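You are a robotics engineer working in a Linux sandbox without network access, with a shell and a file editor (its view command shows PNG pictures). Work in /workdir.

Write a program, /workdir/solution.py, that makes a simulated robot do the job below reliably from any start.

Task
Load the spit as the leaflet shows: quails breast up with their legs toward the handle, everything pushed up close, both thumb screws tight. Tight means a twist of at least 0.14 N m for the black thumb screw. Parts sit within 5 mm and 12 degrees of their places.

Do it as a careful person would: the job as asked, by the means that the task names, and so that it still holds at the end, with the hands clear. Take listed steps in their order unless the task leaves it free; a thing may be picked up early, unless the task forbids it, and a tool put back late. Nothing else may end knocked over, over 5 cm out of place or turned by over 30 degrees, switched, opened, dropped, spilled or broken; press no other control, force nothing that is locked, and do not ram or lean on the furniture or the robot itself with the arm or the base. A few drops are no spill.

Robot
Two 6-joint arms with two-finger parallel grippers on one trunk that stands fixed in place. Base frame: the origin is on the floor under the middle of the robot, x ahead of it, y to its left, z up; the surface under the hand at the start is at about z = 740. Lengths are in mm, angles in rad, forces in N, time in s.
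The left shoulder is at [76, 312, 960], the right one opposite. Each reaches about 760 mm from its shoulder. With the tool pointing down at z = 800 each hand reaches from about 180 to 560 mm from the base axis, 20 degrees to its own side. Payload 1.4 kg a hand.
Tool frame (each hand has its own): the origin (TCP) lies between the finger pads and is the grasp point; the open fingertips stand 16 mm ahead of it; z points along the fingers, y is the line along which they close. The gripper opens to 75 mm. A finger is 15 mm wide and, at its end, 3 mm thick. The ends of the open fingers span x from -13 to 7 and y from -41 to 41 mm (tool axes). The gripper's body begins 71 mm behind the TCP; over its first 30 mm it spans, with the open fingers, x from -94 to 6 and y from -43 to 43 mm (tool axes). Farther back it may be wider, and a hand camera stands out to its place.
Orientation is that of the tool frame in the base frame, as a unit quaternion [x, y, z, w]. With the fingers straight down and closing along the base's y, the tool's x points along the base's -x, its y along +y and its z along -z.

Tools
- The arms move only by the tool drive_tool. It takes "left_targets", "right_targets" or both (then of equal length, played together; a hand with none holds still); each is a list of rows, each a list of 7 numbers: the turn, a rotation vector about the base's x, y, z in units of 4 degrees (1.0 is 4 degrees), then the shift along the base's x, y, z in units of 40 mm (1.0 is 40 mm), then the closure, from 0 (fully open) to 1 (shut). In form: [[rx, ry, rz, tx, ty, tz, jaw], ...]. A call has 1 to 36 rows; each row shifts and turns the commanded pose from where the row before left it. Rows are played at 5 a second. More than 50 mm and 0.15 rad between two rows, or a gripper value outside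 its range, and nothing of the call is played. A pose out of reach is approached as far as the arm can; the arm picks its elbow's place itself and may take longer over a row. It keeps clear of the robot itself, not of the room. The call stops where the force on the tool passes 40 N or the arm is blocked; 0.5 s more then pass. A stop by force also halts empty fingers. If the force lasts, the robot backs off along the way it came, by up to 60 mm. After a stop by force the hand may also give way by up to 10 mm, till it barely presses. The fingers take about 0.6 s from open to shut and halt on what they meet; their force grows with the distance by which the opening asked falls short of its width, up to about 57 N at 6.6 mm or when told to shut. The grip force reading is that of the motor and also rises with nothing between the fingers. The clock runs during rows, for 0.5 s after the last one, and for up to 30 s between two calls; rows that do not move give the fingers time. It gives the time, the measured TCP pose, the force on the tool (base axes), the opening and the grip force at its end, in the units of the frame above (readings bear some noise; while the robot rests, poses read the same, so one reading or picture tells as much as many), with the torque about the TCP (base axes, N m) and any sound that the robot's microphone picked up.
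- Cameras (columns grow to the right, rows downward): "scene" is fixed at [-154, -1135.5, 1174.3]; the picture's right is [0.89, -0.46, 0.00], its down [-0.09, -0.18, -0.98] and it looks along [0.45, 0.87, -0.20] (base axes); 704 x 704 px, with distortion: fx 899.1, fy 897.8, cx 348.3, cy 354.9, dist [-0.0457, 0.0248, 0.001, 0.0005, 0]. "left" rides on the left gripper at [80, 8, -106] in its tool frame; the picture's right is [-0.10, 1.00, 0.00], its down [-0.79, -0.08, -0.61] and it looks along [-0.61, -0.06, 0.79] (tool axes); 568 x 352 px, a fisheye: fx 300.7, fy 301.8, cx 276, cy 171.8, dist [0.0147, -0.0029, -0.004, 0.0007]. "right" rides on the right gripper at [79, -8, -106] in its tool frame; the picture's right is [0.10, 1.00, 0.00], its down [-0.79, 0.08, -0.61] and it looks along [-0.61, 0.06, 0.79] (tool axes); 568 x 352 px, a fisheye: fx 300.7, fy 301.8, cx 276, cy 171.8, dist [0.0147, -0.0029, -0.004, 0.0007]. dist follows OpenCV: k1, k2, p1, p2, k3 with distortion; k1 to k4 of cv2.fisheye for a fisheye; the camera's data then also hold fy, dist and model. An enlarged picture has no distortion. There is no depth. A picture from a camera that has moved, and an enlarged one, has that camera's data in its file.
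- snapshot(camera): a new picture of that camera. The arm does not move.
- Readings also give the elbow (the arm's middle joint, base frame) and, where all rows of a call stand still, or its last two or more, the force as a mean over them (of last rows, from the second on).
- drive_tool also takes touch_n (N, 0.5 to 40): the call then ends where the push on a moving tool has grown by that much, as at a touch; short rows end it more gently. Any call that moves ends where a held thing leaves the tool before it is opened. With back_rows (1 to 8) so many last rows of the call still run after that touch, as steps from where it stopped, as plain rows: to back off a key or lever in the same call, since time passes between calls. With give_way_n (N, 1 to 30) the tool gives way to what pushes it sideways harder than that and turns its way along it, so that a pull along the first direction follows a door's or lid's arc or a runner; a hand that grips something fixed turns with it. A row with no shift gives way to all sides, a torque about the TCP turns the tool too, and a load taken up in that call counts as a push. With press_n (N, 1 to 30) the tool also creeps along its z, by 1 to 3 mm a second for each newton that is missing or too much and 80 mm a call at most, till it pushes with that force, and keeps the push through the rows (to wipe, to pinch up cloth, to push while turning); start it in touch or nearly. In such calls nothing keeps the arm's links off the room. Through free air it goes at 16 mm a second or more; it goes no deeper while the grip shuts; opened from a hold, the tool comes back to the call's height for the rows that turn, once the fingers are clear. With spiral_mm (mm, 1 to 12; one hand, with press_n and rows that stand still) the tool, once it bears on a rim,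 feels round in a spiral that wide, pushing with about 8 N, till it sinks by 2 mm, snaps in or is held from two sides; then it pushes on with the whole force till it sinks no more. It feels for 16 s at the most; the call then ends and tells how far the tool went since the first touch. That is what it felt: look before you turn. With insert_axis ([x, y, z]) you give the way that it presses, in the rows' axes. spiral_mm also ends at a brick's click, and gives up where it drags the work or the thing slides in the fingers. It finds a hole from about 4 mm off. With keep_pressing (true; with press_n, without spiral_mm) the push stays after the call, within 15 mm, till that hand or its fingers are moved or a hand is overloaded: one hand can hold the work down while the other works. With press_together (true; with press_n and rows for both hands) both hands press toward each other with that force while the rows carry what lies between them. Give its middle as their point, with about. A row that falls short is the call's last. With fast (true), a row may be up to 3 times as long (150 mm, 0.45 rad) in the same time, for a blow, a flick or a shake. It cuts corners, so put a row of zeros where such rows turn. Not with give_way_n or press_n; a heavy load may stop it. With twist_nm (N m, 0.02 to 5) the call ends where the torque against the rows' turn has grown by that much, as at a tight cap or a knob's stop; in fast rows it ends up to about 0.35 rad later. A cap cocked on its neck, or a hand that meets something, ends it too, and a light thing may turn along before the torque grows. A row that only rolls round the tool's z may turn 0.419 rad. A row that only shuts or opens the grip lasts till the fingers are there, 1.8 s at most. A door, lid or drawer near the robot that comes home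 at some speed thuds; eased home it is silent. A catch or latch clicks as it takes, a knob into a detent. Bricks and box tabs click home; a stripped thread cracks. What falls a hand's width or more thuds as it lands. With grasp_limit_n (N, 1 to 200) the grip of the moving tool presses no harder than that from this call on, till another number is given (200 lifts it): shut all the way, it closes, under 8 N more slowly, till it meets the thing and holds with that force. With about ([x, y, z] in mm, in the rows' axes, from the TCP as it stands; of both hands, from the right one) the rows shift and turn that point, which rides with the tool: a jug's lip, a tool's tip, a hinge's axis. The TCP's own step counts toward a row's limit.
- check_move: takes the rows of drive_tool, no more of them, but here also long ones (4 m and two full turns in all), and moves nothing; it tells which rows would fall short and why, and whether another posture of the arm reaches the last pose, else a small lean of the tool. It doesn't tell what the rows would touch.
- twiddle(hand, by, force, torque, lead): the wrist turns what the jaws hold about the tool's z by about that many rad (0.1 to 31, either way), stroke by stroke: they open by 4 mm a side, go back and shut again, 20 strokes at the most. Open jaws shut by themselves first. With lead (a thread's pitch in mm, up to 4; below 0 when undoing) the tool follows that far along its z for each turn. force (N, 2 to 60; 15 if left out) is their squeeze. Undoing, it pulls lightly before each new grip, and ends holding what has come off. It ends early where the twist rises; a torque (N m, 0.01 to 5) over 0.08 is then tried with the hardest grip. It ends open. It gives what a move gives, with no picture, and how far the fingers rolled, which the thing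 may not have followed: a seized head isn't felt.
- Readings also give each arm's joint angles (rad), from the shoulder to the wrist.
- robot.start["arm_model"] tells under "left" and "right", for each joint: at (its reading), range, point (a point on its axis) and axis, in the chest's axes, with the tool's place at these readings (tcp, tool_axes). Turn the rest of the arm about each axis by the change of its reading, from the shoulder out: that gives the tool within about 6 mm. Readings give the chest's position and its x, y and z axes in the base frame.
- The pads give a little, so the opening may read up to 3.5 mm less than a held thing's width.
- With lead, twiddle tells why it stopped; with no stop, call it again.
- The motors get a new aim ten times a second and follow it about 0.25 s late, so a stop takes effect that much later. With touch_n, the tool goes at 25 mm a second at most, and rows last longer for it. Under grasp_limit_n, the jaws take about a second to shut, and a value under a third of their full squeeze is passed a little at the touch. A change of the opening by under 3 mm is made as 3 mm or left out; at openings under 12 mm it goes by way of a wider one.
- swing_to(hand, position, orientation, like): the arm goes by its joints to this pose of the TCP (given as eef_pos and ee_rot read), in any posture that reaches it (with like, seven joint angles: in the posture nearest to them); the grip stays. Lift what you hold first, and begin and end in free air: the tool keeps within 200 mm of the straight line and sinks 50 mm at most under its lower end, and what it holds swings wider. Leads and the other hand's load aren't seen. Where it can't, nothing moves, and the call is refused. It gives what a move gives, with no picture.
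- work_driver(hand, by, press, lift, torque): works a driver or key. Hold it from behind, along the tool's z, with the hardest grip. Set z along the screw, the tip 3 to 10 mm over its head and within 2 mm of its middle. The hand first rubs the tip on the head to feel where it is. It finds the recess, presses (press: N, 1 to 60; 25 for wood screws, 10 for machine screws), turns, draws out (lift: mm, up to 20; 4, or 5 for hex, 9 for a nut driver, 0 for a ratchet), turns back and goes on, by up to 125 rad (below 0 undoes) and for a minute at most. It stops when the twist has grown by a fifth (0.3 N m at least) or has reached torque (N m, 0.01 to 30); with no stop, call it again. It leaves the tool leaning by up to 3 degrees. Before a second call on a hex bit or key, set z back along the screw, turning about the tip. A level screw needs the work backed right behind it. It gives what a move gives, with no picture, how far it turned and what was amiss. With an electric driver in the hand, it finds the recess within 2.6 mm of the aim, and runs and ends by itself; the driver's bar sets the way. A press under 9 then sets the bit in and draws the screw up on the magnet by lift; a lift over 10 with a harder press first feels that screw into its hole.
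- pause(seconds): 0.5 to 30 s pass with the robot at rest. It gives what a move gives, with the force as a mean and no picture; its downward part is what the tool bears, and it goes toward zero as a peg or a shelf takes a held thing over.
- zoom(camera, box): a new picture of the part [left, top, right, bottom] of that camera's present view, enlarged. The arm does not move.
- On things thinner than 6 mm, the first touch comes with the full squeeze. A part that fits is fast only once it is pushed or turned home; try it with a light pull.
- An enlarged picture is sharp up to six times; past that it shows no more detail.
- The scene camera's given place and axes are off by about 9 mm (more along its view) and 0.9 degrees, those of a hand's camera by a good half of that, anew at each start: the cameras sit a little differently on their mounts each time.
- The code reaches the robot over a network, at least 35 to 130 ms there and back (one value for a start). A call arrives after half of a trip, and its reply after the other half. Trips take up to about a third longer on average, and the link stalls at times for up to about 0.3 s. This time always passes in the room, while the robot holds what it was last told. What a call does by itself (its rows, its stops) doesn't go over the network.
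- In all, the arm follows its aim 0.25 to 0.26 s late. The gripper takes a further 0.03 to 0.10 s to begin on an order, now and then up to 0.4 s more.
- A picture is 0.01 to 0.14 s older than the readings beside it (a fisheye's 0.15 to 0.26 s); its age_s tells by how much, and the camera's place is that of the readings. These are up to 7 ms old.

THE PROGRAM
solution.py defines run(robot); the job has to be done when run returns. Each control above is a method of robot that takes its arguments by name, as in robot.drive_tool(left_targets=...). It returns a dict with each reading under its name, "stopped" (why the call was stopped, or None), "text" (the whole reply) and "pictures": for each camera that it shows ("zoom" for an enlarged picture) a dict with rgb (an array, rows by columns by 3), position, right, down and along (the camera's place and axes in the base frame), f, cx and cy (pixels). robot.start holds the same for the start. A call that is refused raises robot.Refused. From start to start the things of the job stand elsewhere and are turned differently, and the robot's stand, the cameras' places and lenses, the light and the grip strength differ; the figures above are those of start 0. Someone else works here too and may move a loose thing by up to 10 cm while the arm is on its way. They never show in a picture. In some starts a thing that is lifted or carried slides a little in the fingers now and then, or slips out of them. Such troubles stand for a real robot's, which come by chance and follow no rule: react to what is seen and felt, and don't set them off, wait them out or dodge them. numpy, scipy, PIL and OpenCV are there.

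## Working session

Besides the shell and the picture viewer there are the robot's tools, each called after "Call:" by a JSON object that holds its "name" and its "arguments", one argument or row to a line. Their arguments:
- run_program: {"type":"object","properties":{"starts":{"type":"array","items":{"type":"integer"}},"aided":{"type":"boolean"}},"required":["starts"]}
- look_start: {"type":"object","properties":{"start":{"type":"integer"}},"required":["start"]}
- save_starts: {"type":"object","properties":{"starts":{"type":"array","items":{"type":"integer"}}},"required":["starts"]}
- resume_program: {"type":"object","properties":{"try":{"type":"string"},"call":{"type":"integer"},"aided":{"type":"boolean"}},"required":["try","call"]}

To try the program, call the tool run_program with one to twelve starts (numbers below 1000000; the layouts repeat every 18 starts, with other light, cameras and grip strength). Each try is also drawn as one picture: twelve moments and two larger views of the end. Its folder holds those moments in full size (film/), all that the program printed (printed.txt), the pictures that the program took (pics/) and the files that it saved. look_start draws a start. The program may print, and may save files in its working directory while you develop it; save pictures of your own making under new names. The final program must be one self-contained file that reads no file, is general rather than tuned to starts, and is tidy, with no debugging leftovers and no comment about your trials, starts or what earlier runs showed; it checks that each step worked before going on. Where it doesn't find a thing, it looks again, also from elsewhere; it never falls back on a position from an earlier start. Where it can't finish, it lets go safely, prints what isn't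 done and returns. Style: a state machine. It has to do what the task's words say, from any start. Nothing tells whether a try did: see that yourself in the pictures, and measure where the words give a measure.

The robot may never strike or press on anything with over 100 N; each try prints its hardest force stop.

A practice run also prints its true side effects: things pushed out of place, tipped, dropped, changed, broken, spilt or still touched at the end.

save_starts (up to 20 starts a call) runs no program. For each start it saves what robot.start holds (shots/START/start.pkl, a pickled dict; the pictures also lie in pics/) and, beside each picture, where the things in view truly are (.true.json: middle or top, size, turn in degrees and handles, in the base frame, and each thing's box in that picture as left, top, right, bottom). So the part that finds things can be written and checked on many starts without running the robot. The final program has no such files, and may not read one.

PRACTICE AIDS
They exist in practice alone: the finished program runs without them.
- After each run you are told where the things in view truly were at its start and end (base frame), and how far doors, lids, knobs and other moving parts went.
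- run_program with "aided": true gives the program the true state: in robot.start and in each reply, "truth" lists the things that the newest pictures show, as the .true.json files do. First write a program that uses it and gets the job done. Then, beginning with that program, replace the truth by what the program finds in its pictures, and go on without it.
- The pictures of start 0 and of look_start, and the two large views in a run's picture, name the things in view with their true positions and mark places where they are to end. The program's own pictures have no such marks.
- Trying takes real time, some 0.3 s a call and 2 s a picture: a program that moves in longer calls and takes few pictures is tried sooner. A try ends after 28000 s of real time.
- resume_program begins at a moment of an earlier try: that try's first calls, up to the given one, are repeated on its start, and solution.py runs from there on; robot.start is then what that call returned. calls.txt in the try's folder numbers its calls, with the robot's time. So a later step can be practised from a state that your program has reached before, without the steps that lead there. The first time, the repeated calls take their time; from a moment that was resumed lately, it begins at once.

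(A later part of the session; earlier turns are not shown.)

Call:
{"name": "run_program", "arguments": {
  "starts": [36,19,21,25,32,33,41,63,48,53,49,42],
  "aided": true
}}

```text
start 36: the program ran to its end; ended at 4783 s after 2966 calls; force stops 0; side effects: none; picture: runs/054_start36/film.png
truly, at the start (base frame, mm): brass spit bearing middle [511.0, 169.0, 755.0], turned 16.0 degrees; end fork middle [451.0, 513.0, 756.0], turned 167.0 degrees; raw quail middle [371.0, 22.0, 771.0], turned -87.0 degrees; double fork middle [498.0, 107.0, 751.0], turned -167.0 degrees; raw quail middle [367.0, -104.0, 771.0], turned -96.0 degrees; double fork middle [611.0, 239.0, 751.0], turned 86.0 degrees; raw quail middle [365.0, -230.0, 771.0], turned -88.0 degrees; end fork middle [319.0, 260.0, 756.0], turned 17.0 degrees; wooden spit handle middle [510.0, -325.0, 753.0], turned 177.0 degrees; black thumb screw middle [380.0, 168.0, 753.0], turned 109.0 degrees; black thumb screw middle [410.0, 574.0, 753.0], turned 107.0 degrees; thumb screw holder middle [340.0, 415.0, 749.0], turned -90.0 degrees; steel quail tray middle [367.0, -103.0, 747.0], turned -91.0 degrees
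truly, at the end (base frame, mm): brass spit bearing middle [541.0, 328.0, 819.0], turned 90.0 degrees; end fork middle [541.0, -12.0, 824.0], turned 87.0 degrees; raw quail middle [541.0, 30.0, 824.0], turned -89.0 degrees; double fork middle [540.0, 192.0, 819.0], turned -90.0 degrees; raw quail middle [542.0, 138.0, 824.0], turned -90.0 degrees; double fork middle [541.0, 84.0, 819.0], turned 90.0 degrees; raw quail middle [539.0, 246.0, 824.0], turned -90.0 degrees; end fork middle [539.0, 286.0, 824.0], turned -94.0 degrees; wooden spit handle middle [540.0, -92.0, 819.0], turned -90.0 degrees; black thumb screw middle [540.0, 304.0, 852.0], turned 98.0 degrees; black thumb screw middle [540.0, -29.0, 852.0], turned 157.0 degrees; thumb screw holder middle [340.0, 415.0, 749.0], turned -90.0 degrees
Trouble in state mount: the bearing does not go onto the rod
Trouble in state mount: the bearing does not go onto the rod
Trouble in state mount: the bearing does not go onto the rod
Trouble in state mount: the bearing does not go onto the rod
Trouble in state mount: the bearing does not go onto the rod
Trouble in state inspect: the end fork is not seen on the rod
Trouble in state inspect: the end fork is not seen on the rod
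Trouble in state inspect: the end fork is not seen on the rod
loaded 9 screws 2

start 19: the program ran to its end; ended at 2532 s after 1451 calls; force stops 0; side effects: none; picture: runs/054_start19/film.png
truly, at the start (base frame, mm): brass spit bearing middle [350.0, 442.0, 755.0], turned 164.0 degrees; end fork middle [316.0, 356.0, 756.0], turned 84.0 degrees; raw quail middle [355.0, -137.0, 771.0], turned -89.0 degrees; double fork middle [453.0, 172.0, 751.0], turned -38.0 degrees; raw quail middle [347.0, -263.0, 771.0], turned -98.0 degrees; double fork middle [385.0, 35.0, 751.0], turned 143.0 degrees; raw quail middle [340.0, -388.0, 771.0], turned -90.0 degrees; end fork middle [412.0, 361.0, 756.0], turned 145.0 degrees; wooden spit handle middle [591.0, -343.0, 753.0], turned 131.0 degrees; black thumb screw middle [276.0, 205.0, 757.0], turned -157.0 degrees; black thumb screw middle [255.0, -1.0, 749.0], turned -138.0 degrees; steel quail tray middle [347.0, -262.0, 747.0], turned -93.0 degrees; thumb screw holder middle [312.0, 189.0, 749.0], turned -98.0 degrees
truly, at the end (base frame, mm): brass spit bearing middle [491.0, 228.0, 819.0], turned 90.0 degrees; end fork middle [491.0, -111.0, 824.0], turned 86.0 degrees; raw quail middle [491.0, -70.0, 824.0], turned -88.0 degrees; double fork middle [491.0, -16.0, 819.0], turned 90.0 degrees; raw quail middle [490.0, 38.0, 824.0], turned -90.0 degrees; double fork middle [490.0, 92.0, 819.0], turned 90.0 degrees; raw quail middle [489.0, 146.0, 824.0], turned -90.0 degrees; end fork middle [489.0, 187.0, 824.0], turned -93.0 degrees; wooden spit handle middle [490.0, -192.0, 819.0], turned -91.0 degrees; black thumb screw middle [490.0, -129.0, 852.0], turned -166.0 degrees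; black thumb screw middle [490.0, 204.0, 852.0], turned -151.0 degrees; steel quail tray middle [347.0, -262.0, 747.0], turned -93.0 degrees; thumb screw holder middle [312.0, 189.0, 749.0], turned -98.0 degrees
loaded 9 screws 2

start 21: the program ran to its end; ended at 3178 s after 1851 calls; force stops 0; side effects: none; picture: runs/054_start21/film.png
truly, at the start (base frame, mm): brass spit bearing middle [445.0, 154.0, 755.0], turned 109.0 degrees; end fork middle [468.0, 7.0, 756.0], turned -106.0 degrees; raw quail middle [370.0, -136.0, 771.0], turned -90.0 degrees; double fork middle [380.0, 59.0, 751.0], turned 134.0 degrees; raw quail middle [361.0, -262.0, 771.0], turned -99.0 degrees; double fork middle [638.0, 38.0, 751.0], turned -69.0 degrees; raw quail middle [353.0, -387.0, 771.0], turned -91.0 degrees; end fork middle [576.0, 204.0, 756.0], turned 67.0 degrees; wooden spit handle middle [637.0, -360.0, 753.0], turned 170.0 degrees; black thumb screw middle [617.0, 354.0, 753.0], turned -176.0 degrees; black thumb screw middle [499.0, 168.0, 753.0], turned 163.0 degrees; thumb screw holder middle [340.0, 315.0, 749.0], turned -90.0 degrees; steel quail tray middle [361.0, -261.0, 747.0], turned -94.0 degrees
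truly, at the end (base frame, mm): end fork middle [541.0, -111.0, 824.0], turned 86.0 degrees; raw quail middle [541.0, -70.0, 824.0], turned -90.0 degrees; double fork middle [539.0, 92.0, 819.0], turned 90.0 degrees; raw quail middle [538.0, 38.0, 824.0], turned -90.0 degrees; double fork middle [540.0, -16.0, 819.0], turned 90.0 degrees; raw quail middle [539.0, 147.0, 824.0], turned -91.0 degrees; end fork middle [540.0, 187.0, 824.0], turned -91.0 degrees; wooden spit handle middle [539.0, -191.0, 819.0], turned -91.0 degrees; black thumb screw middle [540.0, -128.0, 852.0], turned 88.0 degrees; black thumb screw middle [540.0, 205.0, 852.0], turned 119.0 degrees; thumb screw holder middle [340.0, 315.0, 749.0], turned -90.0 degrees; steel quail tray middle [361.0, -261.0, 747.0], turned -94.0 degrees
Trouble in state mount: the end fork has slipped out of the right hand
Trouble in state close_up: the handle is not seen on the rod
loaded 9 screws 2

start 25: the program ran to its end; ended at 2715 s after 1570 calls; force stops 0; side effects: none; picture: runs/054_start25/film.png
truly, at the start (base frame, mm): brass spit bearing middle [317.0, 133.0, 755.0], turned 93.0 degrees; end fork middle [437.0, 362.0, 756.0], turned -148.0 degrees; raw quail middle [431.0, -86.0, 771.0], turned -98.0 degrees; double fork middle [468.0, 145.0, 751.0], turned 27.0 degrees; raw quail middle [403.0, -209.0, 771.0], turned -107.0 degrees; double fork middle [480.0, 255.0, 751.0], turned 45.0 degrees; raw quail middle [377.0, -332.0, 771.0], turned -99.0 degrees; end fork middle [381.0, 249.0, 756.0], turned 104.0 degrees; wooden spit handle middle [598.0, -269.0, 753.0], turned -108.0 degrees; black thumb screw middle [432.0, 607.0, 753.0], turned -170.0 degrees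; black thumb screw middle [464.0, 458.0, 753.0], turned 104.0 degrees; thumb screw holder middle [340.0, 415.0, 749.0], turned -90.0 degrees; steel quail tray middle [404.0, -208.0, 747.0], turned -102.0 degrees
truly, at the end (base frame, mm): brass spit bearing middle [540.0, 328.0, 819.0], turned 90.0 degrees; raw quail middle [539.0, 138.0, 824.0], turned -90.0 degrees; double fork middle [541.0, 84.0, 819.0], turned -90.0 degrees; raw quail middle [539.0, 246.0, 824.0], turned -91.0 degrees; double fork middle [540.0, 192.0, 819.0], turned 90.0 degrees; raw quail middle [541.0, 30.0, 824.0], turned -89.0 degrees; end fork middle [541.0, -11.0, 824.0], turned 86.0 degrees; wooden spit handle middle [540.0, -91.0, 819.0], turned -90.0 degrees; black thumb screw middle [540.0, 304.0, 852.0], turned 158.0 degrees; black thumb screw middle [540.0, -29.0, 852.0], turned -135.0 degrees; thumb screw holder middle [340.0, 415.0, 749.0], turned -90.0 degrees; steel quail tray middle [404.0, -208.0, 747.0], turned -102.0 degrees
loaded 9 screws 2

start 32: the program ran to its end; ended at 3324 s after 1858 calls; force stops 0; side effects: none; picture: runs/054_start32/film.png
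truly, at the start (base frame, mm): brass spit bearing middle [490.0, 141.0, 755.0], turned 12.0 degrees; end fork middle [505.0, 480.0, 756.0], turned 143.0 degrees; raw quail middle [418.0, -193.0, 771.0], turned -68.0 degrees; double fork middle [400.0, 87.0, 751.0], turned -53.0 degrees; raw quail middle [455.0, -313.0, 771.0], turned -77.0 degrees; double fork middle [635.0, 104.0, 751.0], turned -159.0 degrees; raw quail middle [494.0, -433.0, 771.0], turned -69.0 degrees; end fork middle [623.0, 27.0, 756.0], turned 118.0 degrees; wooden spit handle middle [696.0, -381.0, 753.0], turned 57.0 degrees; black thumb screw middle [384.0, 417.0, 753.0], turned -171.0 degrees; black thumb screw middle [498.0, 193.0, 753.0], turned 154.0 degrees; thumb screw holder middle [390.0, 315.0, 749.0], turned -90.0 degrees; steel quail tray middle [455.0, -312.0, 747.0], turned -72.0 degrees
truly, at the end (base frame, mm): end fork middle [591.0, -112.0, 824.0], turned 88.0 degrees; raw quail middle [589.0, 146.0, 824.0], turned -90.0 degrees; double fork middle [590.0, -16.0, 819.0], turned -90.0 degrees; raw quail middle [591.0, 38.0, 824.0], turned -90.0 degrees; double fork middle [590.0, 92.0, 819.0], turned 90.0 degrees; raw quail middle [591.0, -70.0, 824.0], turned -90.0 degrees; wooden spit handle middle [590.0, -192.0, 819.0], turned -90.0 degrees; black thumb screw middle [590.0, 204.0, 852.0], turned 142.0 degrees; black thumb screw middle [590.0, -130.0, 852.0], turned -119.0 degrees; thumb screw holder middle [390.0, 315.0, 749.0], turned -90.0 degrees; steel quail tray middle [455.0, -312.0, 747.0], turned -72.0 degrees
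Trouble in state fetch: the end fork has slipped out of the left hand
loaded 9 screws 2

start 33: the program ran to its end; ended at 2910 s after 1553 calls; force stops 0; side effects: none; picture: runs/054_start33/film.png
truly, at the start (base frame, mm): brass spit bearing middle [277.0, 310.0, 755.0], turned -146.0 degrees; end fork middle [563.0, 69.0, 756.0], turned -96.0 degrees; raw quail middle [298.0, -24.0, 771.0], turned -87.0 degrees; double fork middle [390.0, 478.0, 751.0], turned -6.0 degrees; raw quail middle [294.0, -150.0, 771.0], turned -96.0 degrees; double fork middle [383.0, 268.0, 751.0], turned -175.0 degrees; raw quail middle [292.0, -276.0, 771.0], turned -88.0 degrees; end fork middle [464.0, 106.0, 756.0], turned -34.0 degrees; wooden spit handle middle [481.0, -214.0, 753.0], turned -20.0 degrees; black thumb screw middle [321.0, 362.0, 753.0], turned -6.0 degrees; black thumb screw middle [580.0, 185.0, 753.0], turned -88.0 degrees; steel quail tray middle [295.0, -149.0, 747.0], turned -91.0 degrees; thumb screw holder middle [290.0, 415.0, 749.0], turned -90.0 degrees
truly, at the end (base frame, mm): end fork middle [491.0, -12.0, 824.0], turned 86.0 degrees; raw quail middle [488.0, 138.0, 824.0], turned -90.0 degrees; double fork middle [490.0, 83.0, 819.0], turned -90.0 degrees; raw quail middle [491.0, 29.0, 824.0], turned -89.0 degrees; double fork middle [489.0, 192.0, 819.0], turned 90.0 degrees; raw quail middle [489.0, 246.0, 824.0], turned -90.0 degrees; wooden spit handle middle [490.0, -91.0, 819.0], turned -90.0 degrees; black thumb screw middle [490.0, -29.0, 852.0], turned 26.0 degrees; black thumb screw middle [490.0, 304.0, 852.0], turned 152.0 degrees; thumb screw holder middle [290.0, 415.0, 749.0], turned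 -90.0 degrees
Trouble in state fetch: the quail does not sit in the fingers as it should
Trouble in state recover: the quail has slipped out of the right hand
Trouble in state fetch: the quail does not sit in the fingers as it should
Trouble in state recover: the quail has slipped out of the right hand
Trouble in state fetch: the quail does not sit in the fingers as it should
Trouble in state recover: the quail has slipped out of the right hand
Trouble in state fetch: the quail sits askew in the fingers
Trouble in state recover: the quail has slipped out of the right hand
Trouble in state inspect: the end fork is not seen on the rod
loaded 9 screws 2

start 41: the program ran to its end; ended at 2869 s after 1676 calls; force stops 0; side effects: none; picture: runs/054_start41/film.png
truly, at the start (base frame, mm): brass spit bearing middle [366.0, 430.0, 755.0], turned 179.0 degrees; end fork middle [300.0, 4.0, 756.0], turned -139.0 degrees; raw quail middle [346.0, -128.0, 771.0], turned -87.0 degrees; double fork middle [552.0, -114.0, 751.0], turned 11.0 degrees; raw quail middle [343.0, -254.0, 771.0], turned -96.0 degrees; double fork middle [489.0, 119.0, 751.0], turned 148.0 degrees; raw quail middle [341.0, -380.0, 771.0], turned -88.0 degrees; end fork middle [461.0, 215.0, 756.0], turned -9.0 degrees; wooden spit handle middle [491.0, -357.0, 753.0], turned 171.0 degrees; black thumb screw middle [651.0, 148.0, 753.0], turned 60.0 degrees; black thumb screw middle [322.0, 116.0, 752.0], turned 60.0 degrees; steel quail tray middle [343.0, -253.0, 747.0], turned -91.0 degrees; thumb screw holder middle [340.0, 315.0, 749.0], turned -90.0 degrees
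truly, at the end (base frame, mm): brass spit bearing middle [541.0, 228.0, 819.0], turned -90.0 degrees; end fork middle [539.0, 187.0, 824.0], turned -93.0 degrees; raw quail middle [542.0, -70.0, 824.0], turned -90.0 degrees; double fork middle [540.0, 92.0, 819.0], turned -90.0 degrees; raw quail middle [539.0, 146.0, 824.0], turned -90.0 degrees; double fork middle [540.0, -16.0, 819.0], turned 90.0 degrees; raw quail middle [542.0, 38.0, 824.0], turned -90.0 degrees; end fork middle [541.0, -111.0, 824.0], turned 87.0 degrees; wooden spit handle middle [540.0, -192.0, 819.0], turned -90.0 degrees; black thumb screw middle [540.0, -128.0, 852.0], turned 103.0 degrees; black thumb screw middle [540.0, 204.0, 852.0], turned -150.0 degrees; thumb screw holder middle [340.0, 315.0, 749.0], turned -90.0 degrees; steel quail tray middle [343.0, -253.0, 747.0], turned -91.0 degrees
Trouble in state clear: the screw has slipped out of the left hand
Trouble in state fetch: the fingers did not get hold of the screw
Trouble in state fetch: the screw is not where it was
loaded 9 screws 2

start 63: the program ran to its end; ended at 3151 s after 1764 calls; force stops 2, the hardest at 40 N; side effects: none; picture: runs/054_start63/film.png
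truly, at the start (base frame, mm): brass spit bearing middle [363.0, 66.0, 755.0], turned 86.0 degrees; end fork middle [503.0, -185.0, 756.0], turned -62.0 degrees; raw quail middle [363.0, -245.0, 771.0], turned -87.0 degrees; double fork middle [493.0, 97.0, 751.0], turned -68.0 degrees; raw quail middle [360.0, -370.0, 771.0], turned -96.0 degrees; double fork middle [583.0, 13.0, 751.0], turned -133.0 degrees; raw quail middle [358.0, -496.0, 771.0], turned -88.0 degrees; end fork middle [415.0, -23.0, 756.0], turned -160.0 degrees; wooden spit handle middle [626.0, -557.0, 753.0], turned 158.0 degrees; black thumb screw middle [427.0, 238.0, 749.0], turned -107.0 degrees; black thumb screw middle [499.0, 191.0, 762.0], turned -64.0 degrees; steel quail tray middle [361.0, -370.0, 747.0], turned -91.0 degrees; thumb screw holder middle [340.0, 215.0, 749.0], turned -90.0 degrees
truly, at the end (base frame, mm): brass spit bearing middle [541.0, 128.0, 819.0], turned 90.0 degrees; end fork middle [541.0, -211.0, 824.0], turned 87.0 degrees; raw quail middle [539.0, -62.0, 824.0], turned -90.0 degrees; double fork middle [540.0, -116.0, 819.0], turned -90.0 degrees; raw quail middle [541.0, -170.0, 824.0], turned -89.0 degrees; double fork middle [539.0, -8.0, 819.0], turned -90.0 degrees; raw quail middle [539.0, 46.0, 824.0], turned -91.0 degrees; end fork middle [539.0, 87.0, 824.0], turned -93.0 degrees; wooden spit handle middle [540.0, -292.0, 819.0], turned -90.0 degrees; black thumb screw middle [540.0, -229.0, 852.0], turned 106.0 degrees; black thumb screw middle [540.0, 104.0, 852.0], turned 129.0 degrees; steel quail tray middle [360.0, -370.0, 747.0], turned -91.0 degrees; thumb screw holder middle [340.0, 215.0, 749.0], turned -90.0 degrees
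Trouble in state clear: the fingers did not get hold of the double fork
Trouble in state clear: the double fork is not where it was put
Trouble in state clear: the fingers did not get hold of the double fork
loaded 9 screws 2

start 48: the program ran to its end; ended at 3761 s after 2192 calls; force stops 0; side effects: none; picture: runs/054_start48/film.png
truly, at the start (base frame, mm): brass spit bearing middle [506.0, 151.0, 755.0], turned 102.0 degrees; end fork middle [508.0, 498.0, 756.0], turned -66.0 degrees; raw quail middle [455.0, -22.0, 771.0], turned -88.0 degrees; double fork middle [519.0, 404.0, 751.0], turned 70.0 degrees; raw quail middle [450.0, -148.0, 771.0], turned -97.0 degrees; double fork middle [609.0, 7.0, 751.0], turned 75.0 degrees; raw quail middle [447.0, -274.0, 771.0], turned -89.0 degrees; end fork middle [513.0, 284.0, 756.0], turned -137.0 degrees; wooden spit handle middle [599.0, -263.0, 753.0], turned -115.0 degrees; black thumb screw middle [430.0, 486.0, 753.0], turned -51.0 degrees; black thumb screw middle [470.0, 108.0, 749.0], turned -64.0 degrees; thumb screw holder middle [440.0, 415.0, 749.0], turned -90.0 degrees; steel quail tray middle [451.0, -147.0, 747.0], turned -92.0 degrees
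truly, at the end (base frame, mm): brass spit bearing middle [640.0, 328.0, 819.0], turned 90.0 degrees; end fork middle [641.0, -10.0, 824.0], turned 86.0 degrees; raw quail middle [643.0, 31.0, 824.0], turned -90.0 degrees; double fork middle [641.0, 85.0, 819.0], turned -90.0 degrees; raw quail middle [640.0, 139.0, 824.0], turned -90.0 degrees; double fork middle [640.0, 193.0, 819.0], turned 90.0 degrees; raw quail middle [639.0, 247.0, 824.0], turned -90.0 degrees; end fork middle [640.0, 287.0, 824.0], turned -91.0 degrees; wooden spit handle middle [640.0, -92.0, 819.0], turned -90.0 degrees; black thumb screw middle [640.0, 305.0, 852.0], turned 138.0 degrees; black thumb screw middle [640.0, -28.0, 852.0], turned -173.0 degrees; thumb screw holder middle [440.0, 415.0, 749.0], turned -90.0 degrees
Trouble in state clear: the fingers did not get hold of the double fork
Trouble in state inspect: the bearing is not seen on the rod
Trouble in state fetch: the end fork has slipped out of the right hand
Trouble in state mount: the handle has slipped out of the right hand
Trouble in state fetch: the screw has slipped out of the left hand
loaded 9 screws 2

start 53: the program ran to its end; ended at 3345 s after 2009 calls; force stops 0; side effects: none; picture: runs/054_start53/film.png
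truly, at the start (base frame, mm): brass spit bearing middle [509.0, 253.0, 755.0], turned -152.0 degrees; end fork middle [592.0, 327.0, 756.0], turned 14.0 degrees; raw quail middle [426.0, -194.0, 771.0], turned -80.0 degrees; double fork middle [673.0, 79.0, 751.0], turned 180.0 degrees; raw quail middle [438.0, -319.0, 771.0], turned -89.0 degrees; double fork middle [428.0, 58.0, 751.0], turned 31.0 degrees; raw quail middle [452.0, -444.0, 771.0], turned -81.0 degrees; end fork middle [619.0, -15.0, 756.0], turned -43.0 degrees; wooden spit handle middle [634.0, -146.0, 753.0], turned 101.0 degrees; black thumb screw middle [421.0, 379.0, 753.0], turned 164.0 degrees; black thumb screw middle [404.0, 270.0, 769.0], turned 130.0 degrees; thumb screw holder middle [407.0, 242.0, 749.0], turned -83.0 degrees; steel quail tray middle [438.0, -318.0, 747.0], turned -84.0 degrees
truly, at the end (base frame, mm): brass spit bearing middle [590.0, 178.0, 819.0], turned -90.0 degrees; end fork middle [589.0, -160.0, 824.0], turned 90.0 degrees; raw quail middle [592.0, -11.0, 824.0], turned -90.0 degrees; double fork middle [591.0, 43.0, 819.0], turned 90.0 degrees; raw quail middle [590.0, 97.0, 824.0], turned -90.0 degrees; double fork middle [591.0, -65.0, 819.0], turned -90.0 degrees; raw quail middle [591.0, -119.0, 824.0], turned -91.0 degrees; end fork middle [591.0, 137.0, 824.0], turned -90.0 degrees; wooden spit handle middle [758.0, -322.0, 753.0], turned 102.0 degrees; black thumb screw middle [404.0, 270.0, 769.0], turned 130.0 degrees; steel quail tray middle [438.0, -318.0, 747.0], turned -84.0 degrees; leaflet middle [865.0, 19.0, 873.0], turned -96.0 degrees; thumb screw holder middle [407.0, 242.0, 749.0], turned -83.0 degrees
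Trouble in state clear: the fingers did not get hold of the handle
Trouble in state clear: the fingers did not get hold of the handle
Trouble in state inspect: the bearing is not seen on the rod
Trouble in state advance: a straight move leaves the reach of the right arm
Trouble in state fetch: the fingers did not get hold of the handle
Trouble in state fetch: the fingers did not get hold of the handle
Trouble in state fetch: the fingers did not get hold of the handle
Trouble in state fetch: the fingers did not get hold of the handle
Trouble in state fetch: the fingers did not get hold of the handle
Trouble in state fetch: the fingers did not get hold of the handle
Trouble in state clear: the fingers did not get hold of the handle
Trouble in state fetch: the fingers did not get hold of the handle
Trouble in state fetch: the fingers did not get hold of the handle
cut off
loaded 8 screws 0

start 49: the program ran to its end; ended at 4868 s after 2723 calls; force stops 0; side effects: none; picture: runs/054_start49/film.png
truly, at the start (base frame, mm): brass spit bearing middle [421.0, 322.0, 755.0], turned 66.0 degrees; end fork middle [570.0, 466.0, 756.0], turned 5.0 degrees; raw quail middle [449.0, 18.0, 771.0], turned -85.0 degrees; double fork middle [471.0, 243.0, 751.0], turned -90.0 degrees; raw quail middle [450.0, -108.0, 771.0], turned -94.0 degrees; double fork middle [625.0, 145.0, 751.0], turned 59.0 degrees; raw quail middle [452.0, -234.0, 771.0], turned -86.0 degrees; end fork middle [417.0, 509.0, 756.0], turned -174.0 degrees; wooden spit handle middle [428.0, -375.0, 753.0], turned -20.0 degrees; black thumb screw middle [322.0, 503.0, 753.0], turned -58.0 degrees; black thumb screw middle [384.0, 213.0, 753.0], turned 180.0 degrees; thumb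 screw holder middle [390.0, 415.0, 749.0], turned -90.0 degrees; steel quail tray middle [450.0, -107.0, 747.0], turned -89.0 degrees
truly, at the end (base frame, mm): end fork middle [591.0, -10.0, 824.0], turned 87.0 degrees; raw quail middle [592.0, 31.0, 824.0], turned -91.0 degrees; double fork middle [590.0, 193.0, 819.0], turned -90.0 degrees; raw quail middle [590.0, 139.0, 825.0], turned -91.0 degrees; double fork middle [591.0, 85.0, 819.0], turned 89.0 degrees; raw quail middle [589.0, 247.0, 824.0], turned -90.0 degrees; end fork middle [590.0, 287.0, 824.0], turned -90.0 degrees; wooden spit handle middle [589.0, -91.0, 819.0], turned -91.0 degrees; black thumb screw middle [590.0, -28.0, 852.0], turned 129.0 degrees; black thumb screw middle [590.0, 305.0, 852.0], turned -162.0 degrees
Trouble in state search: not found: double fork
Trouble in state search: not found: double fork
Trouble in state search: not found: double fork
Trouble in state inspect: the bearing is not seen on the rod
Trouble in state turn_screw: the screw is not all the way in
Trouble in state turn_screw: the fingers do not get round the knob
loaded 9 screws 2

start 42: the program ran to its end; ended at 2999 s after 1716 calls; force stops 0; side effects: none; picture: runs/054_start42/film.png
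truly, at the start (base frame, mm): brass spit bearing middle [408.0, 223.0, 755.0], turned 90.0 degrees; end fork middle [564.0, 405.0, 756.0], turned 86.0 degrees; raw quail middle [299.0, -89.0, 771.0], turned -83.0 degrees; double fork middle [468.0, -19.0, 751.0], turned -84.0 degrees; raw quail middle [305.0, -215.0, 771.0], turned -92.0 degrees; double fork middle [321.0, 102.0, 751.0], turned 150.0 degrees; raw quail middle [313.0, -340.0, 771.0], turned -84.0 degrees; end fork middle [330.0, 250.0, 756.0], turned 172.0 degrees; wooden spit handle middle [430.0, -166.0, 753.0], turned 81.0 degrees; black thumb screw middle [466.0, 73.0, 749.0], turned -4.0 degrees; black thumb screw middle [391.0, 414.0, 753.0], turned -47.0 degrees; steel quail tray middle [306.0, -214.0, 747.0], turned -87.0 degrees; thumb screw holder middle [290.0, 365.0, 749.0], turned -90.0 degrees; leaflet middle [663.0, -35.0, 873.0], turned -102.0 degrees
truly, at the end (base frame, mm): brass spit bearing middle [490.0, 278.0, 819.0], turned -90.0 degrees; end fork middle [491.0, -62.0, 824.0], turned 86.0 degrees; raw quail middle [491.0, -21.0, 824.0], turned -90.0 degrees; double fork middle [490.0, 33.0, 819.0], turned -90.0 degrees; raw quail middle [490.0, 87.0, 824.0], turned -90.0 degrees; double fork middle [490.0, 141.0, 819.0], turned 90.0 degrees; raw quail middle [490.0, 195.0, 824.0], turned -89.0 degrees; end fork middle [489.0, 236.0, 824.0], turned -93.0 degrees; wooden spit handle middle [490.0, -142.0, 819.0], turned -89.0 degrees; black thumb screw middle [490.0, 254.0, 852.0], turned -92.0 degrees; black thumb screw middle [490.0, -79.0, 852.0], turned 133.0 degrees; thumb screw holder middle [290.0, 365.0, 749.0], turned -90.0 degrees; steel quail tray middle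 [306.0, -214.0, 747.0], turned -87.0 degrees
Trouble in state fetch: the end fork is not where it was
Trouble in state clear: the end fork has slipped out of the left hand
Trouble in state fetch: the fingers do not get round the end fork
loaded 9 screws 2
```

```bash
cd /workdir; ./S 054 53 0 700 190 "identify\|gauge" | grep -i "handle\|TROUBLE\|settle\|transfer\|rod \|socket\|dragged\|slide" | head -70
```

```text
 180   rod [586.3 189.9 818.4] x[0.1 -57.3 0.1] z[-0.0 0.1 57.3] 446.32187070551714
 200   slide left 7.6/14.5 r[-0.5 -0.4 -0.1] d[1.6 -1.5 1.3] 0.0
 204   dragged end fork left [590.8 -5.1 781.8] x[-0.0 57.3 -0.0] z[53.2 0.0 -21.3] [-90.0 -0.2 0.0] [511.8 -3.6 751.9]
 219   observe handle 0.72 [629.3 -146.4 755.3] y101.3 r[1.2 -0.8 0.6] d[-0.3 0.2 2.1] TRUE [634, -146, 753] y101 t0
 219   socket []
 222   socket [11.6 37.8]
 226   last_look handle 0.79 [626.4 -146.3 753.3] y101.4 r[0.2 0.1 0.0] d[0.8 1.7 -2.9] TRUE [634, -146, 753] y101 t0
 230   settle miss 4.0 r[0.5 0.1 0.2] d[3.3 0.7 2.0] drag
 237   slide right 8.7/14.5 r[0.1 -0.3 -0.1] d[1.5 -0.6 0.0] 0.0
 241   dragged handle right [625.5 -148.7 784.7] x[-51.2 0.0 -25.8] z[25.2 12.1 -50.0] [-2.4 -34.9 0.0] [630.5 -173.3 753.3]
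 249   observe handle 0.51 [633.9 -164.8 755.0] y103.1 r[0.0 -1.3 3.8] d[7.7 -2.3 4.8] TRUE [637, -149, 753] y102 t0
 249   socket []
 252   socket []
 259   observe handle 0.67 [631.5 -152.8 758.9] y101.7 r[0.2 1.0 -2.9] d[12.6 2.8 3.0] TRUE [637, -149, 753] y102 t0
 259   socket []
 262   socket [37.0 63.4]
 266   last_look handle 0.76 [629.7 -149.6 754.7] y102.0 r[0.2 0.3 -0.6] d[3.5 -0.9 -2.2] TRUE [637, -149, 753] y102 t0
 270   settle miss 4.2 r[0.9 0.5 0.3] d[1.8 0.1 3.4] drag
 276   slide right 9.8/14.5 r[0.1 -0.5 -0.2] d[2.2 -1.2 0.1] 0.0
 280   dragged handle right [628.4 -155.0 786.1] x[-51.2 0.0 -25.8] z[25.2 12.1 -50.0] [-6.2 -89.8 0.0] [638.8 -235.8 753.3]
 288   observe handle 0.09 [647.7 -237.6 757.6] y96.7 r[1.7 -4.6 -3.4] d[-3.6 -2.9 9.0] TRUE [642, -154, 753] y103 t0
 288   observe handle 0.22 [648.0 -205.8 759.9] y102.6 r[-0.5 -0.2 1.3] d[15.8 -3.4 5.8] TRUE [642, -154, 753] y103 t0
 288 TROUBLE Missing the handle is not where it was 'clear', 'transfer', 'observe']
 294   observe handle 0.63 [636.9 -157.8 759.9] y102.4 r[-0.1 0.7 -3.3] d[-5.9 4.5 3.2] TRUE [642, -154, 753] y103 t0
 294   socket [31.5 38.2]
 297   socket [34.1 46.8]
 304   observe handle 0.66 [636.3 -157.0 759.6] y102.6 r[0.1 1.1 0.8] d[0.7 1.8 -3.4] TRUE [642, -154, 753] y103 t0
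 304   socket []
 307   socket [44.1 55.0]
 311   last_look handle 0.83 [632.9 -151.1 754.2] y102.7 r[0.1 0.7 0.4] d[6.8 -3.3 -1.2] TRUE [642, -154, 753] y103 t0
 315   settle miss 2.7 r[0.5 1.1 0.4] d[-1.3 -0.2 -1.3] drag
 321   slide right 9.2/14.5 r[0.1 -0.3 -0.2] d[1.6 -1.2 0.6] 0.0
 325   dragged handle right [632.8 -161.5 785.9] x[-48.7 0.0 -30.2] z[27.6 23.2 -44.6] [-6.2 -89.8 0.0] [644.7 -239.0 753.3]
 332   observe handle 0.36 [644.5 -226.4 760.0] y103.1 r[-0.1 1.2 -2.8] d[12.3 6.7 2.4] TRUE [642, -187, 753] y105 t45
 332   socket [19.6 9.8]
 335   socket [22.0 12.3]
 342   observe handle 0.60 [637.6 -191.5 759.6] y105.0 r[-0.7 0.4 -2.6] d[10.6 -4.6 1.1] TRUE [642, -187, 753] y105 t45
 342   socket []
 345   socket [38.5 30.3]
 345   transfer right c4.2 [-45.4 18.6 2.1] x[53.5 16.4 -12.5] z[14.9 -54.7 -8.3] to [400.0 -60.0 754.1] x[-57.3 0.0 0.0] z[0.0 47.8 31.7] 0.6s
 349   last_look handle 0.87 [635.3 -184.6 755.4] y105.3 r[0.2 0.4 0.2] d[7.5 0.7 -1.5] TRUE [642, -187, 753] y105 t45
 356 TROUBLE Trouble the fingers did not get hold of the handle ['clear', 'transfer', 'lift', 'take', 'failure']
 370   observe handle 0.81 [641.9 -182.0 755.2] y114.1 r[0.7 6.6 6.3] d[8.2 -4.3 3.4] TRUE [648, -182, 753] y114 t45
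 370   socket []
 373   socket [45.0 10.1]
 380   observe handle 0.60 [642.7 -185.2 750.1] y113.8 r[0.5 0.2 -0.6] d[-3.4 -2.2 -3.3] TRUE [648, -182, 753] y114 t45
 380   socket []
 383   socket [25.4 25.2]
 387   last_look handle 0.76 [644.1 -182.4 753.0] y114.2 r[-0.4 0.1 0.4] d[1.8 -1.1 2.6] TRUE [648, -182, 753] y114 t45
 397   slide right 7.6/14.5 r[0.4 -1.7 0.1] d[6.5 1.8 0.3] 0.0
 401   dragged handle right [637.6 -185.2 782.4] x[-50.0 0.0 -28.0] z[28.0 0.0 -50.0] [-12.8 32.6 0.0] [631.3 -160.1 753.3]
 408   observe handle 0.64 [636.5 -161.3 750.4] y113.7 r[1.8 0.0 -0.2] d[-3.2 -5.0 1.0] TRUE [641, -159, 753] y114 t45
 408   socket []
 411   socket []
 418   observe handle 0.59 [636.8 -161.9 749.4] y113.8 r[-0.3 0.1 0.0] d[-0.8 -2.4 -1.5] TRUE [641, -159, 753] y114 t45
 418   socket []
 421   socket []
 425   last_look handle 0.73 [637.0 -159.3 752.1] y113.8 r[-0.2 0.2 -0.1] d[2.0 -0.9 1.4] TRUE [641, -159, 753] y114 t45
 433   slide right 6.7/14.5 r[0.1 -0.5 -0.1] d[2.1 0.4 0.2] 0.0
 437   dragged handle right [631.6 -161.8 782.1] x[-50.0 0.0 -28.0] z[28.0 0.0 -50.0] [-4.1 -59.9 0.0] [643.3 -206.7 753.3]
 445   observe handle 0.53 [634.6 -210.6 749.9] y113.6 r[-1.3 0.0 -0.0] d[-0.1 9.5 -3.4] TRUE [638, -207, 753] y114 t45
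 445   socket []
 448   socket [38.7 46.1]
 455   observe handle 0.62 [633.5 -210.2 751.1] y113.7 r[2.8 0.2 0.0] d[0.6 0.4 -0.8] TRUE [638, -207, 753] y114 t45
 455   socket []
 458   socket [32.7 37.8]
 462   last_look handle 0.78 [633.0 -208.8 753.4] y113.8 r[-0.5 -0.3 0.1] d[1.3 -0.3 1.0] TRUE [638, -207, 753] y114 t45
 469   slide right 7.8/14.5 r[0.0 -0.6 0.0] d[2.5 -0.2 0.2] 0.0
 473   dragged handle right [629.3 -219.9 773.7] x[-52.0 23.6 -4.2] z[23.7 49.3 -17.0] [-20.2 -8.8 0.0] [619.3 -211.4 753.3]
 481   observe handle 0.73 [632.6 -208.2 758.0] y114.2 r[0.1 -0.5 0.5] d[-2.3 -12.9 -6.2] TRUE [639, -207, 753] y114 t45
```

```bash
cd /workdir && ./S 054 53 1300 3000 170 "identify\|gauge\|socket\|STATE" | grep -A200 "observe handle" | head -120
```

```text
1405   observe handle 0.62 [680.6 -190.4 757.8] y-67.1 r[0.5 -0.5 0.1] d[13.2 0.5 2.8] TRUE [686, -186, 753] y113 t90
1405   observe handle 0.75 [680.5 -186.4 755.2] y113.0 r[-0.4 -0.4 0.1] d[3.7 -1.4 -2.5] TRUE [686, -186, 753] y113 t90
1409   last_look handle 0.81 [679.3 -185.7 754.5] y114.3 r[0.6 -1.0 1.3] d[0.9 1.3 0.5] TRUE [686, -186, 753] y113 t90
1417   slide right 9.6/14.5 r[0.1 -0.7 0.1] d[2.6 0.4 0.5] 0.0
1421   dragged handle right [675.0 -188.4 784.1] x[-45.6 0.0 -34.7] z[33.9 12.3 -44.6] [-20.3 -8.6 0.0] [667.7 -189.4 753.3]
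1428   observe handle 0.90 [673.8 -189.3 757.1] y111.6 r[-0.5 0.5 -0.9] d[-2.2 -6.6 -1.3] TRUE [680, -188, 753] y112 t45
1432   last_look handle 0.81 [672.8 -188.1 753.9] y111.8 r[0.6 -0.1 0.2] d[0.7 2.3 0.9] TRUE [680, -188, 753] y112 t45
1444   slide right 8.7/14.5 r[0.3 -0.9 0.1] d[3.4 1.9 2.1] 0.0
1448   dragged handle right [669.2 -190.4 784.8] x[-45.6 0.0 -34.7] z[33.9 12.3 -44.6] [-6.2 -89.8 0.0] [683.7 -264.2 753.3]
1456   observe handle 0.42 [670.3 -270.0 750.6] y111.8 r[-1.4 0.9 -0.8] d[-0.4 -8.4 12.2] TRUE [671, -269, 753] y111 t45
1456   observe handle 0.80 [665.6 -269.6 755.9] y110.4 r[-0.1 -2.4 1.5] d[2.1 -0.7 -0.8] TRUE [671, -269, 753] y111 t45
1456   transfer right c3.4 [-36.6 19.5 4.9] x[54.7 -12.8 11.5] z[-9.0 -53.9 -17.2] to [400.0 -60.0 753.3] x[-57.3 0.0 0.0] z[0.0 40.5 40.5] 0.1s
1460   last_look handle 0.95 [665.5 -268.5 755.3] y111.1 r[0.4 -0.3 1.3] d[0.5 1.2 0.2] TRUE [671, -269, 753] y111 t45
1465 TROUBLE Trouble the fingers did not get hold of the handle ['fetch', 'transfer', 'lift', 'take', 'failure']
1477   observe handle 0.81 [674.9 -266.7 757.3] y107.1 r[0.4 -3.2 -1.5] d[-1.1 -4.2 8.3] TRUE [682, -265, 753] y107 t45
1484   observe handle 0.81 [675.7 -266.3 756.8] y107.0 r[-0.3 0.2 -0.4] d[-0.6 1.6 1.1] TRUE [682, -265, 753] y107 t45
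1484   transfer right c4.3 [-37.1 17.6 4.2] x[-55.2 0.2 -15.4] z[4.3 -54.8 -16.0] to [400.0 -60.0 754.1] x[57.3 0.0 0.0] z[0.0 -47.8 31.7] 0.1s
1488   last_look handle 0.90 [675.4 -267.0 754.2] y106.7 r[0.3 0.2 -0.5] d[-1.3 1.0 -1.8] TRUE [682, -265, 753] y107 t45
1493 TROUBLE Trouble the fingers did not get hold of the handle ['fetch', 'transfer', 'lift', 'take', 'failure']
1506   observe handle 0.24 [683.5 -264.6 758.3] y95.2 r[-3.0 -9.2 -7.6] d[-1.4 -2.1 7.1] TRUE [703, -265, 753] y94 t45
1513   observe handle 0.72 [697.0 -263.9 754.1] y94.6 r[-0.6 -0.1 0.5] d[0.7 -0.1 -0.4] TRUE [703, -265, 753] y94 t45
1516   transfer right c3.3 [-10.1 16.8 5.3] x[-42.3 -22.4 -31.4] z[29.9 -48.6 -5.6] to [400.0 -60.0 753.3] x[57.3 0.0 0.0] z[0.0 -40.5 40.5] 0.0s
1520   last_look handle 0.86 [696.2 -263.0 754.1] y95.1 r[0.5 0.4 0.3] d[0.9 1.0 -0.3] TRUE [703, -265, 753] y94 t45
1528 TROUBLE Trouble the fingers did not get hold of the handle ['fetch', 'transfer', 'lift', 'take', 'failure']
1541   observe handle 0.80 [708.5 -264.0 756.6] y75.7 r[0.4 -13.0 -13.7] d[-1.0 -5.9 10.0] TRUE [714, -263, 753] y76 t45
1548   observe handle 0.83 [708.3 -262.8 755.2] y75.6 r[0.6 -0.0 -0.2] d[0.3 1.4 -0.5] TRUE [714, -263, 753] y76 t45
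1551   transfer right c3.2 [-47.0 17.7 2.8] x[53.5 20.1 3.8] z[20.5 -52.6 -9.9] to [400.0 -25.0 754.1] x[-49.6 28.6 0.0] z[23.9 41.4 31.7] 0.1s
1555   last_look handle 0.92 [707.7 -263.3 753.8] y74.8 r[0.0 -0.1 -1.1] d[-0.9 0.7 -1.1] TRUE [714, -263, 753] y76 t45
1562 TROUBLE Trouble the fingers did not get hold of the handle ['fetch', 'transfer', 'lift', 'take', 'failure']
1574   observe handle 0.13 [719.5 -263.2 757.4] y88.6 r[3.1 11.4 6.8] d[2.2 -4.7 9.6] TRUE [763, -262, 753] y94 t135
1574 TROUBLE Missing the handle is not where it was 'recover', 'observe']
1596   observe handle 0.50 [757.5 -261.3 755.2] y94.5 r[-0.2 -0.9 0.4] d[0.5 0.3 2.0] TRUE [763, -262, 753] y94 t135
1604   last_look handle 0.86 [757.3 -259.5 754.1] y94.0 r[0.6 0.3 -0.9] d[1.9 0.5 -0.5] TRUE [763, -262, 753] y94 t135
1614   slide right 10.2/14.5 r[-0.1 -0.8 -0.2] d[3.8 -1.8 0.8] 0.0
1618   dragged handle right [749.2 -264.4 779.8] x[-0.3 53.3 21.1] z[47.3 12.1 -30.0] [-41.9 43.0 0.0] [735.2 -227.3 753.3]
1627   observe handle 0.31 [748.3 -240.8 755.4] y93.0 r[1.8 -0.0 -3.0] d[-14.6 -9.9 -6.9] TRUE [766, -257, 753] y91 t135
1635   last_look handle 0.73 [759.9 -252.6 752.6] y92.4 r[0.6 0.2 0.7] d[5.4 -0.6 -1.7] TRUE [766, -257, 753] y91 t135
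1646   slide right 8.8/14.5 r[0.3 -0.2 -0.0] d[2.2 1.0 1.0] 0.0
1650   dragged handle right [752.6 -258.7 780.2] x[0.0 57.3 -0.0] z[43.0 -0.0 -37.8] [-32.4 -84.0 0.0] [746.0 -335.1 753.3]
1657   observe handle 0.41 [732.7 -333.3 751.4] y90.9 r[1.0 0.9 -1.0] d[2.3 10.7 8.0] TRUE [737, -334, 753] y91 t135
1664   last_look handle 0.72 [731.3 -330.9 754.2] y91.9 r[0.2 -0.1 0.2] d[3.2 -0.5 -0.4] TRUE [737, -334, 753] y91 t135
1672   slide right 9.2/14.5 r[0.0 -1.0 0.0] d[4.8 0.2 1.7] 0.0
1676   dragged handle right [723.7 -334.9 782.9] x[13.8 54.5 11.1] z[36.0 -0.0 -44.6] [-22.0 -0.6 0.0] [715.2 -333.4 753.3]
1684   observe handle 0.75 [721.8 -334.7 755.6] y91.0 r[-0.7 0.6 -1.4] d[-1.6 -6.3 -3.0] TRUE [728, -334, 753] y91 t90
1691   last_look handle 0.80 [722.5 -332.7 754.1] y91.2 r[0.3 0.1 0.2] d[2.0 0.3 -0.1] TRUE [728, -334, 753] y91 t90
1695   settle miss 3.2 r[0.1 0.1 0.0] d[1.5 -0.5 2.7] drag
1702   slide right 9.3/14.5 r[-0.2 -0.8 -0.1] d[2.3 -1.1 1.2] 0.7
1706   dragged handle right [715.9 -335.4 781.7] x[-0.0 57.3 -0.0] z[36.0 0.0 -44.6] [-22.0 -0.4 0.0] [703.5 -333.0 753.3]
1713   observe handle 0.71 [713.1 -333.8 756.5] y90.9 r[0.2 0.7 -1.2] d[-1.1 -3.2 -9.6] TRUE [721, -334, 753] y90 t45
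1720   last_look handle 0.65 [715.4 -329.7 753.8] y91.2 r[0.1 -0.3 -0.1] d[4.1 0.9 -0.9] TRUE [721, -334, 753] y90 t45
1728   slide right 9.2/14.5 r[-0.3 -0.3 0.2] d[1.2 -0.9 1.1] 0.0
1732   dragged handle right [707.7 -334.6 782.1] x[-0.0 57.3 -0.0] z[36.0 0.0 -44.6] [-22.0 -0.3 0.0] [697.9 -331.2 753.3]
1740   observe handle 0.76 [704.3 -332.9 756.4] y90.4 r[-0.2 0.8 1.7] d[-2.0 6.4 -3.1] TRUE [711, -334, 753] y90 t0
1747   last_look handle 0.68 [705.5 -330.2 753.6] y91.0 r[0.4 0.5 -0.6] d[2.7 -0.1 0.9] TRUE [711, -334, 753] y90 t0
1754   slide right 8.8/14.5 r[0.1 -0.8 -0.1] d[2.6 -0.9 0.2] 0.0
1758   dragged handle right [698.7 -333.7 782.0] x[-0.0 57.3 -0.0] z[36.0 0.0 -44.6] [-22.0 -0.2 0.0] [692.2 -332.9 753.3]
1765   observe handle 0.76 [694.7 -332.8 756.3] y90.5 r[-0.0 0.3 1.1] d[0.1 3.9 -0.4] TRUE [702, -333, 753] y90 t45
1768   transfer right c2.6 [2.0 3.9 -15.5] x[53.9 10.1 16.7] z[-13.2 -17.5 52.9] to [400.0 -60.0 754.1] x[-57.3 0.0 0.0] z[0.0 31.7 -47.8] 0.1s
1772   last_look handle 0.78 [696.5 -336.2 755.7] y90.3 r[0.4 0.4 0.7] d[-3.4 1.3 -0.5] TRUE [702, -333, 753] y90 t45
1776 TROUBLE Trouble the fingers did not get hold of the handle ['fetch', 'transfer', 'lift', 'take', 'failure']
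1788   observe handle 0.71 [708.3 -337.8 758.2] y74.4 r[-0.1 -11.0 11.8] d[-5.0 11.4 6.1] TRUE [717, -338, 753] y73 t45
1795   observe handle 0.72 [708.4 -337.2 757.0] y73.8 r[0.4 -0.9 -0.1] d[-0.4 -0.2 -2.7] TRUE [717, -338, 753] y73 t45
1798   transfer right c3.5 [-47.1 3.0 -17.7] x[53.5 4.0 -20.2] z[20.6 -10.5 52.4] to [400.0 -25.0 754.1] x[-49.6 28.6 0.0] z[15.8 27.4 -47.8] 0.1s
1803   last_look handle 0.94 [710.8 -334.0 754.9] y72.2 r[-0.3 -3.0 -0.7] d[3.4 0.1 -0.1] TRUE [717, -338, 753] y73 t45
1810 TROUBLE Trouble the fingers did not get hold of the handle ['fetch', 'transfer', 'lift', 'take', 'failure']
1822   observe handle 0.73 [711.4 -333.7 756.9] y89.3 r[-0.5 10.9 -11.0] d[3.8 1.8 -1.2] TRUE [719, -334, 753] y89 t90
1832   observe handle 0.64 [710.0 -335.9 758.7] y89.2 r[0.4 0.2 0.1] d[-2.6 -2.8 -4.0] TRUE [719, -334, 753] y89 t90
1839   last_look handle 0.75 [713.8 -331.4 754.7] y90.5 r[-0.1 1.0 -1.3] d[4.6 1.5 0.8] TRUE [719, -334, 753] y89 t90
1848   slide right 11.1/14.5 r[-0.1 -0.5 -0.2] d[2.1 -1.2 0.8] 0.0
1852   dragged handle right [705.3 -336.8 783.0] x[-0.0 57.3 -0.0] z[36.0 0.0 -44.6] [-22.0 0.3 0.0] [696.9 -334.7 753.3]
1859   observe handle 0.74 [704.0 -331.6 754.8] y90.2 r[-0.2 0.5 0.3] d[3.1 6.2 4.0] TRUE [711, -332, 753] y90 t135
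1870   observe handle 0.66 [702.5 -333.7 758.1] y90.3 r[0.6 0.4 0.3] d[-2.1 1.5 -4.5] TRUE [711, -332, 753] y90 t135
1873   transfer right c2.9 [14.5 1.5 -17.2] x[56.2 1.5 -11.3] z[11.3 -7.3 55.7] to [400.0 -60.0 754.1] x[-57.3 0.0 0.0] z[0.0 31.7 -47.8] 0.1s
1877   last_look handle 0.82 [705.9 -328.7 755.0] y91.0 r[0.2 0.6 -0.5] d[5.0 0.9 1.2] TRUE [711, -332, 753] y90 t135
1883 TROUBLE Trouble the fingers did not get hold of the handle ['clear', 'transfer', 'lift', 'take', 'failure']
1895   observe handle 0.12 [717.3 -333.6 761.1] y83.4 r[0.2 -5.1 4.6] d[0.2 13.3 4.8] TRUE [749, -322, 753] y111 t180
1902   observe handle 0.81 [742.7 -321.6 755.2] y110.8 r[-0.7 -0.4 0.3] d[0.4 -0.9 0.2] TRUE [749, -322, 753] y111 t180
1906   last_look handle 0.72 [743.1 -320.1 753.8] y111.3 r[0.5 -0.4 0.4] d[1.6 -0.2 -0.2] TRUE [749, -322, 753] y111 t180
1916   slide right 11.1/14.5 r[-0.1 -0.6 -0.2] d[1.8 -2.7 1.9] 0.0
1920   dragged handle right [735.3 -322.4 780.0] x[0.0 57.3 -0.0] z[43.0 -0.0 -37.8] [-20.6 -7.8 0.0] [730.4 -323.9 753.3]
1929   observe handle 0.69 [734.2 -324.1 753.7] y109.8 r[-0.5 0.3 -1.5] d[-1.5 -2.8 -2.2] TRUE [740, -324, 753] y109 t135
1933   last_look handle 0.71 [734.9 -324.5 754.3] y110.0 r[0.6 -0.4 -0.0] d[-0.6 -0.8 0.3] TRUE [740, -324, 753] y109 t135
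1941   slide right 10.0/14.5 r[-0.1 -1.0 0.1] d[2.9 -0.4 0.8] 0.7
1945   dragged handle right [726.5 -327.1 780.1] x[-8.9 56.0 8.2] z[41.3 12.1 -37.8] [-62.8 64.4 0.0] [682.8 -257.3 753.3]
1953   observe handle 0.06 [694.6 -261.6 754.9] y117.2 r[-0.4 -4.8 -4.6] d[-8.1 5.7 -7.9] TRUE [737, -324, 753] y104 t90
1953 TROUBLE Missing the handle is not where it was 'fetch', 'transfer', 'observe']
1959   observe handle 0.66 [729.4 -324.7 758.6] y104.0 r[0.8 4.0 -4.1] d[1.1 -0.3 7.1] TRUE [737, -324, 753] y104 t90
1962   transfer right c3.2 [4.9 -1.3 17.4] x[-56.5 -1.0 9.4] z[-9.4 6.2 -56.2] to [470.0 -60.0 754.1] x[-49.6 28.6 0.0] z[-15.8 -27.4 47.8] 0.1s
1966   last_look handle 0.82 [730.5 -323.8 756.0] y104.7 r[-0.4 -0.9 0.1] d[1.2 -0.1 0.7] TRUE [737, -324, 753] y104 t90
1972   settle miss 2.4 r[-0.2 0.7 -0.1] d[-1.9 -0.9 -0.4] take
1973 TROUBLE Trouble the fingers did not get hold of the handle ['fetch', 'transfer', 'lift', 'take', 'failure']
1986   observe handle 0.81 [737.1 -321.0 757.2] y103.2 r[-0.4 0.3 -0.9] d[2.3 -6.0 -3.4] TRUE [745, -323, 753] y102 t90
1996   observe handle 0.80 [737.9 -322.6 756.4] y103.5 r[-0.3 -0.7 -0.3] d[-1.0 -0.3 1.9] TRUE [745, -323, 753] y102 t90
1999   transfer right c3.6 [39.2 -1.8 18.0] x[-57.2 0.3 -2.6] z[2.6 6.6 -56.9] to [470.0 -60.0 754.1] x[-49.6 28.6 0.0] z[-15.8 -27.4 47.8] 0.1s
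2003   last_look handle 0.74 [738.3 -325.2 754.0] y103.4 r[0.4 0.4 0.3] d[-2.2 1.3 0.7] TRUE [745, -323, 753] y102 t90
2009 TROUBLE Trouble the fingers did not get hold of the handle ['fetch', 'transfer', 'lift', 'take', 'failure']
2009 SPENT 2985 228.579141764 {'swing_to': array([30.0, 14.3, 5475.7]), 'pause': array([403.0, 248.5, 94819.2]), 'snapshot': array([57.0, 59.9, 0.0]), 'drive_tool': array
```

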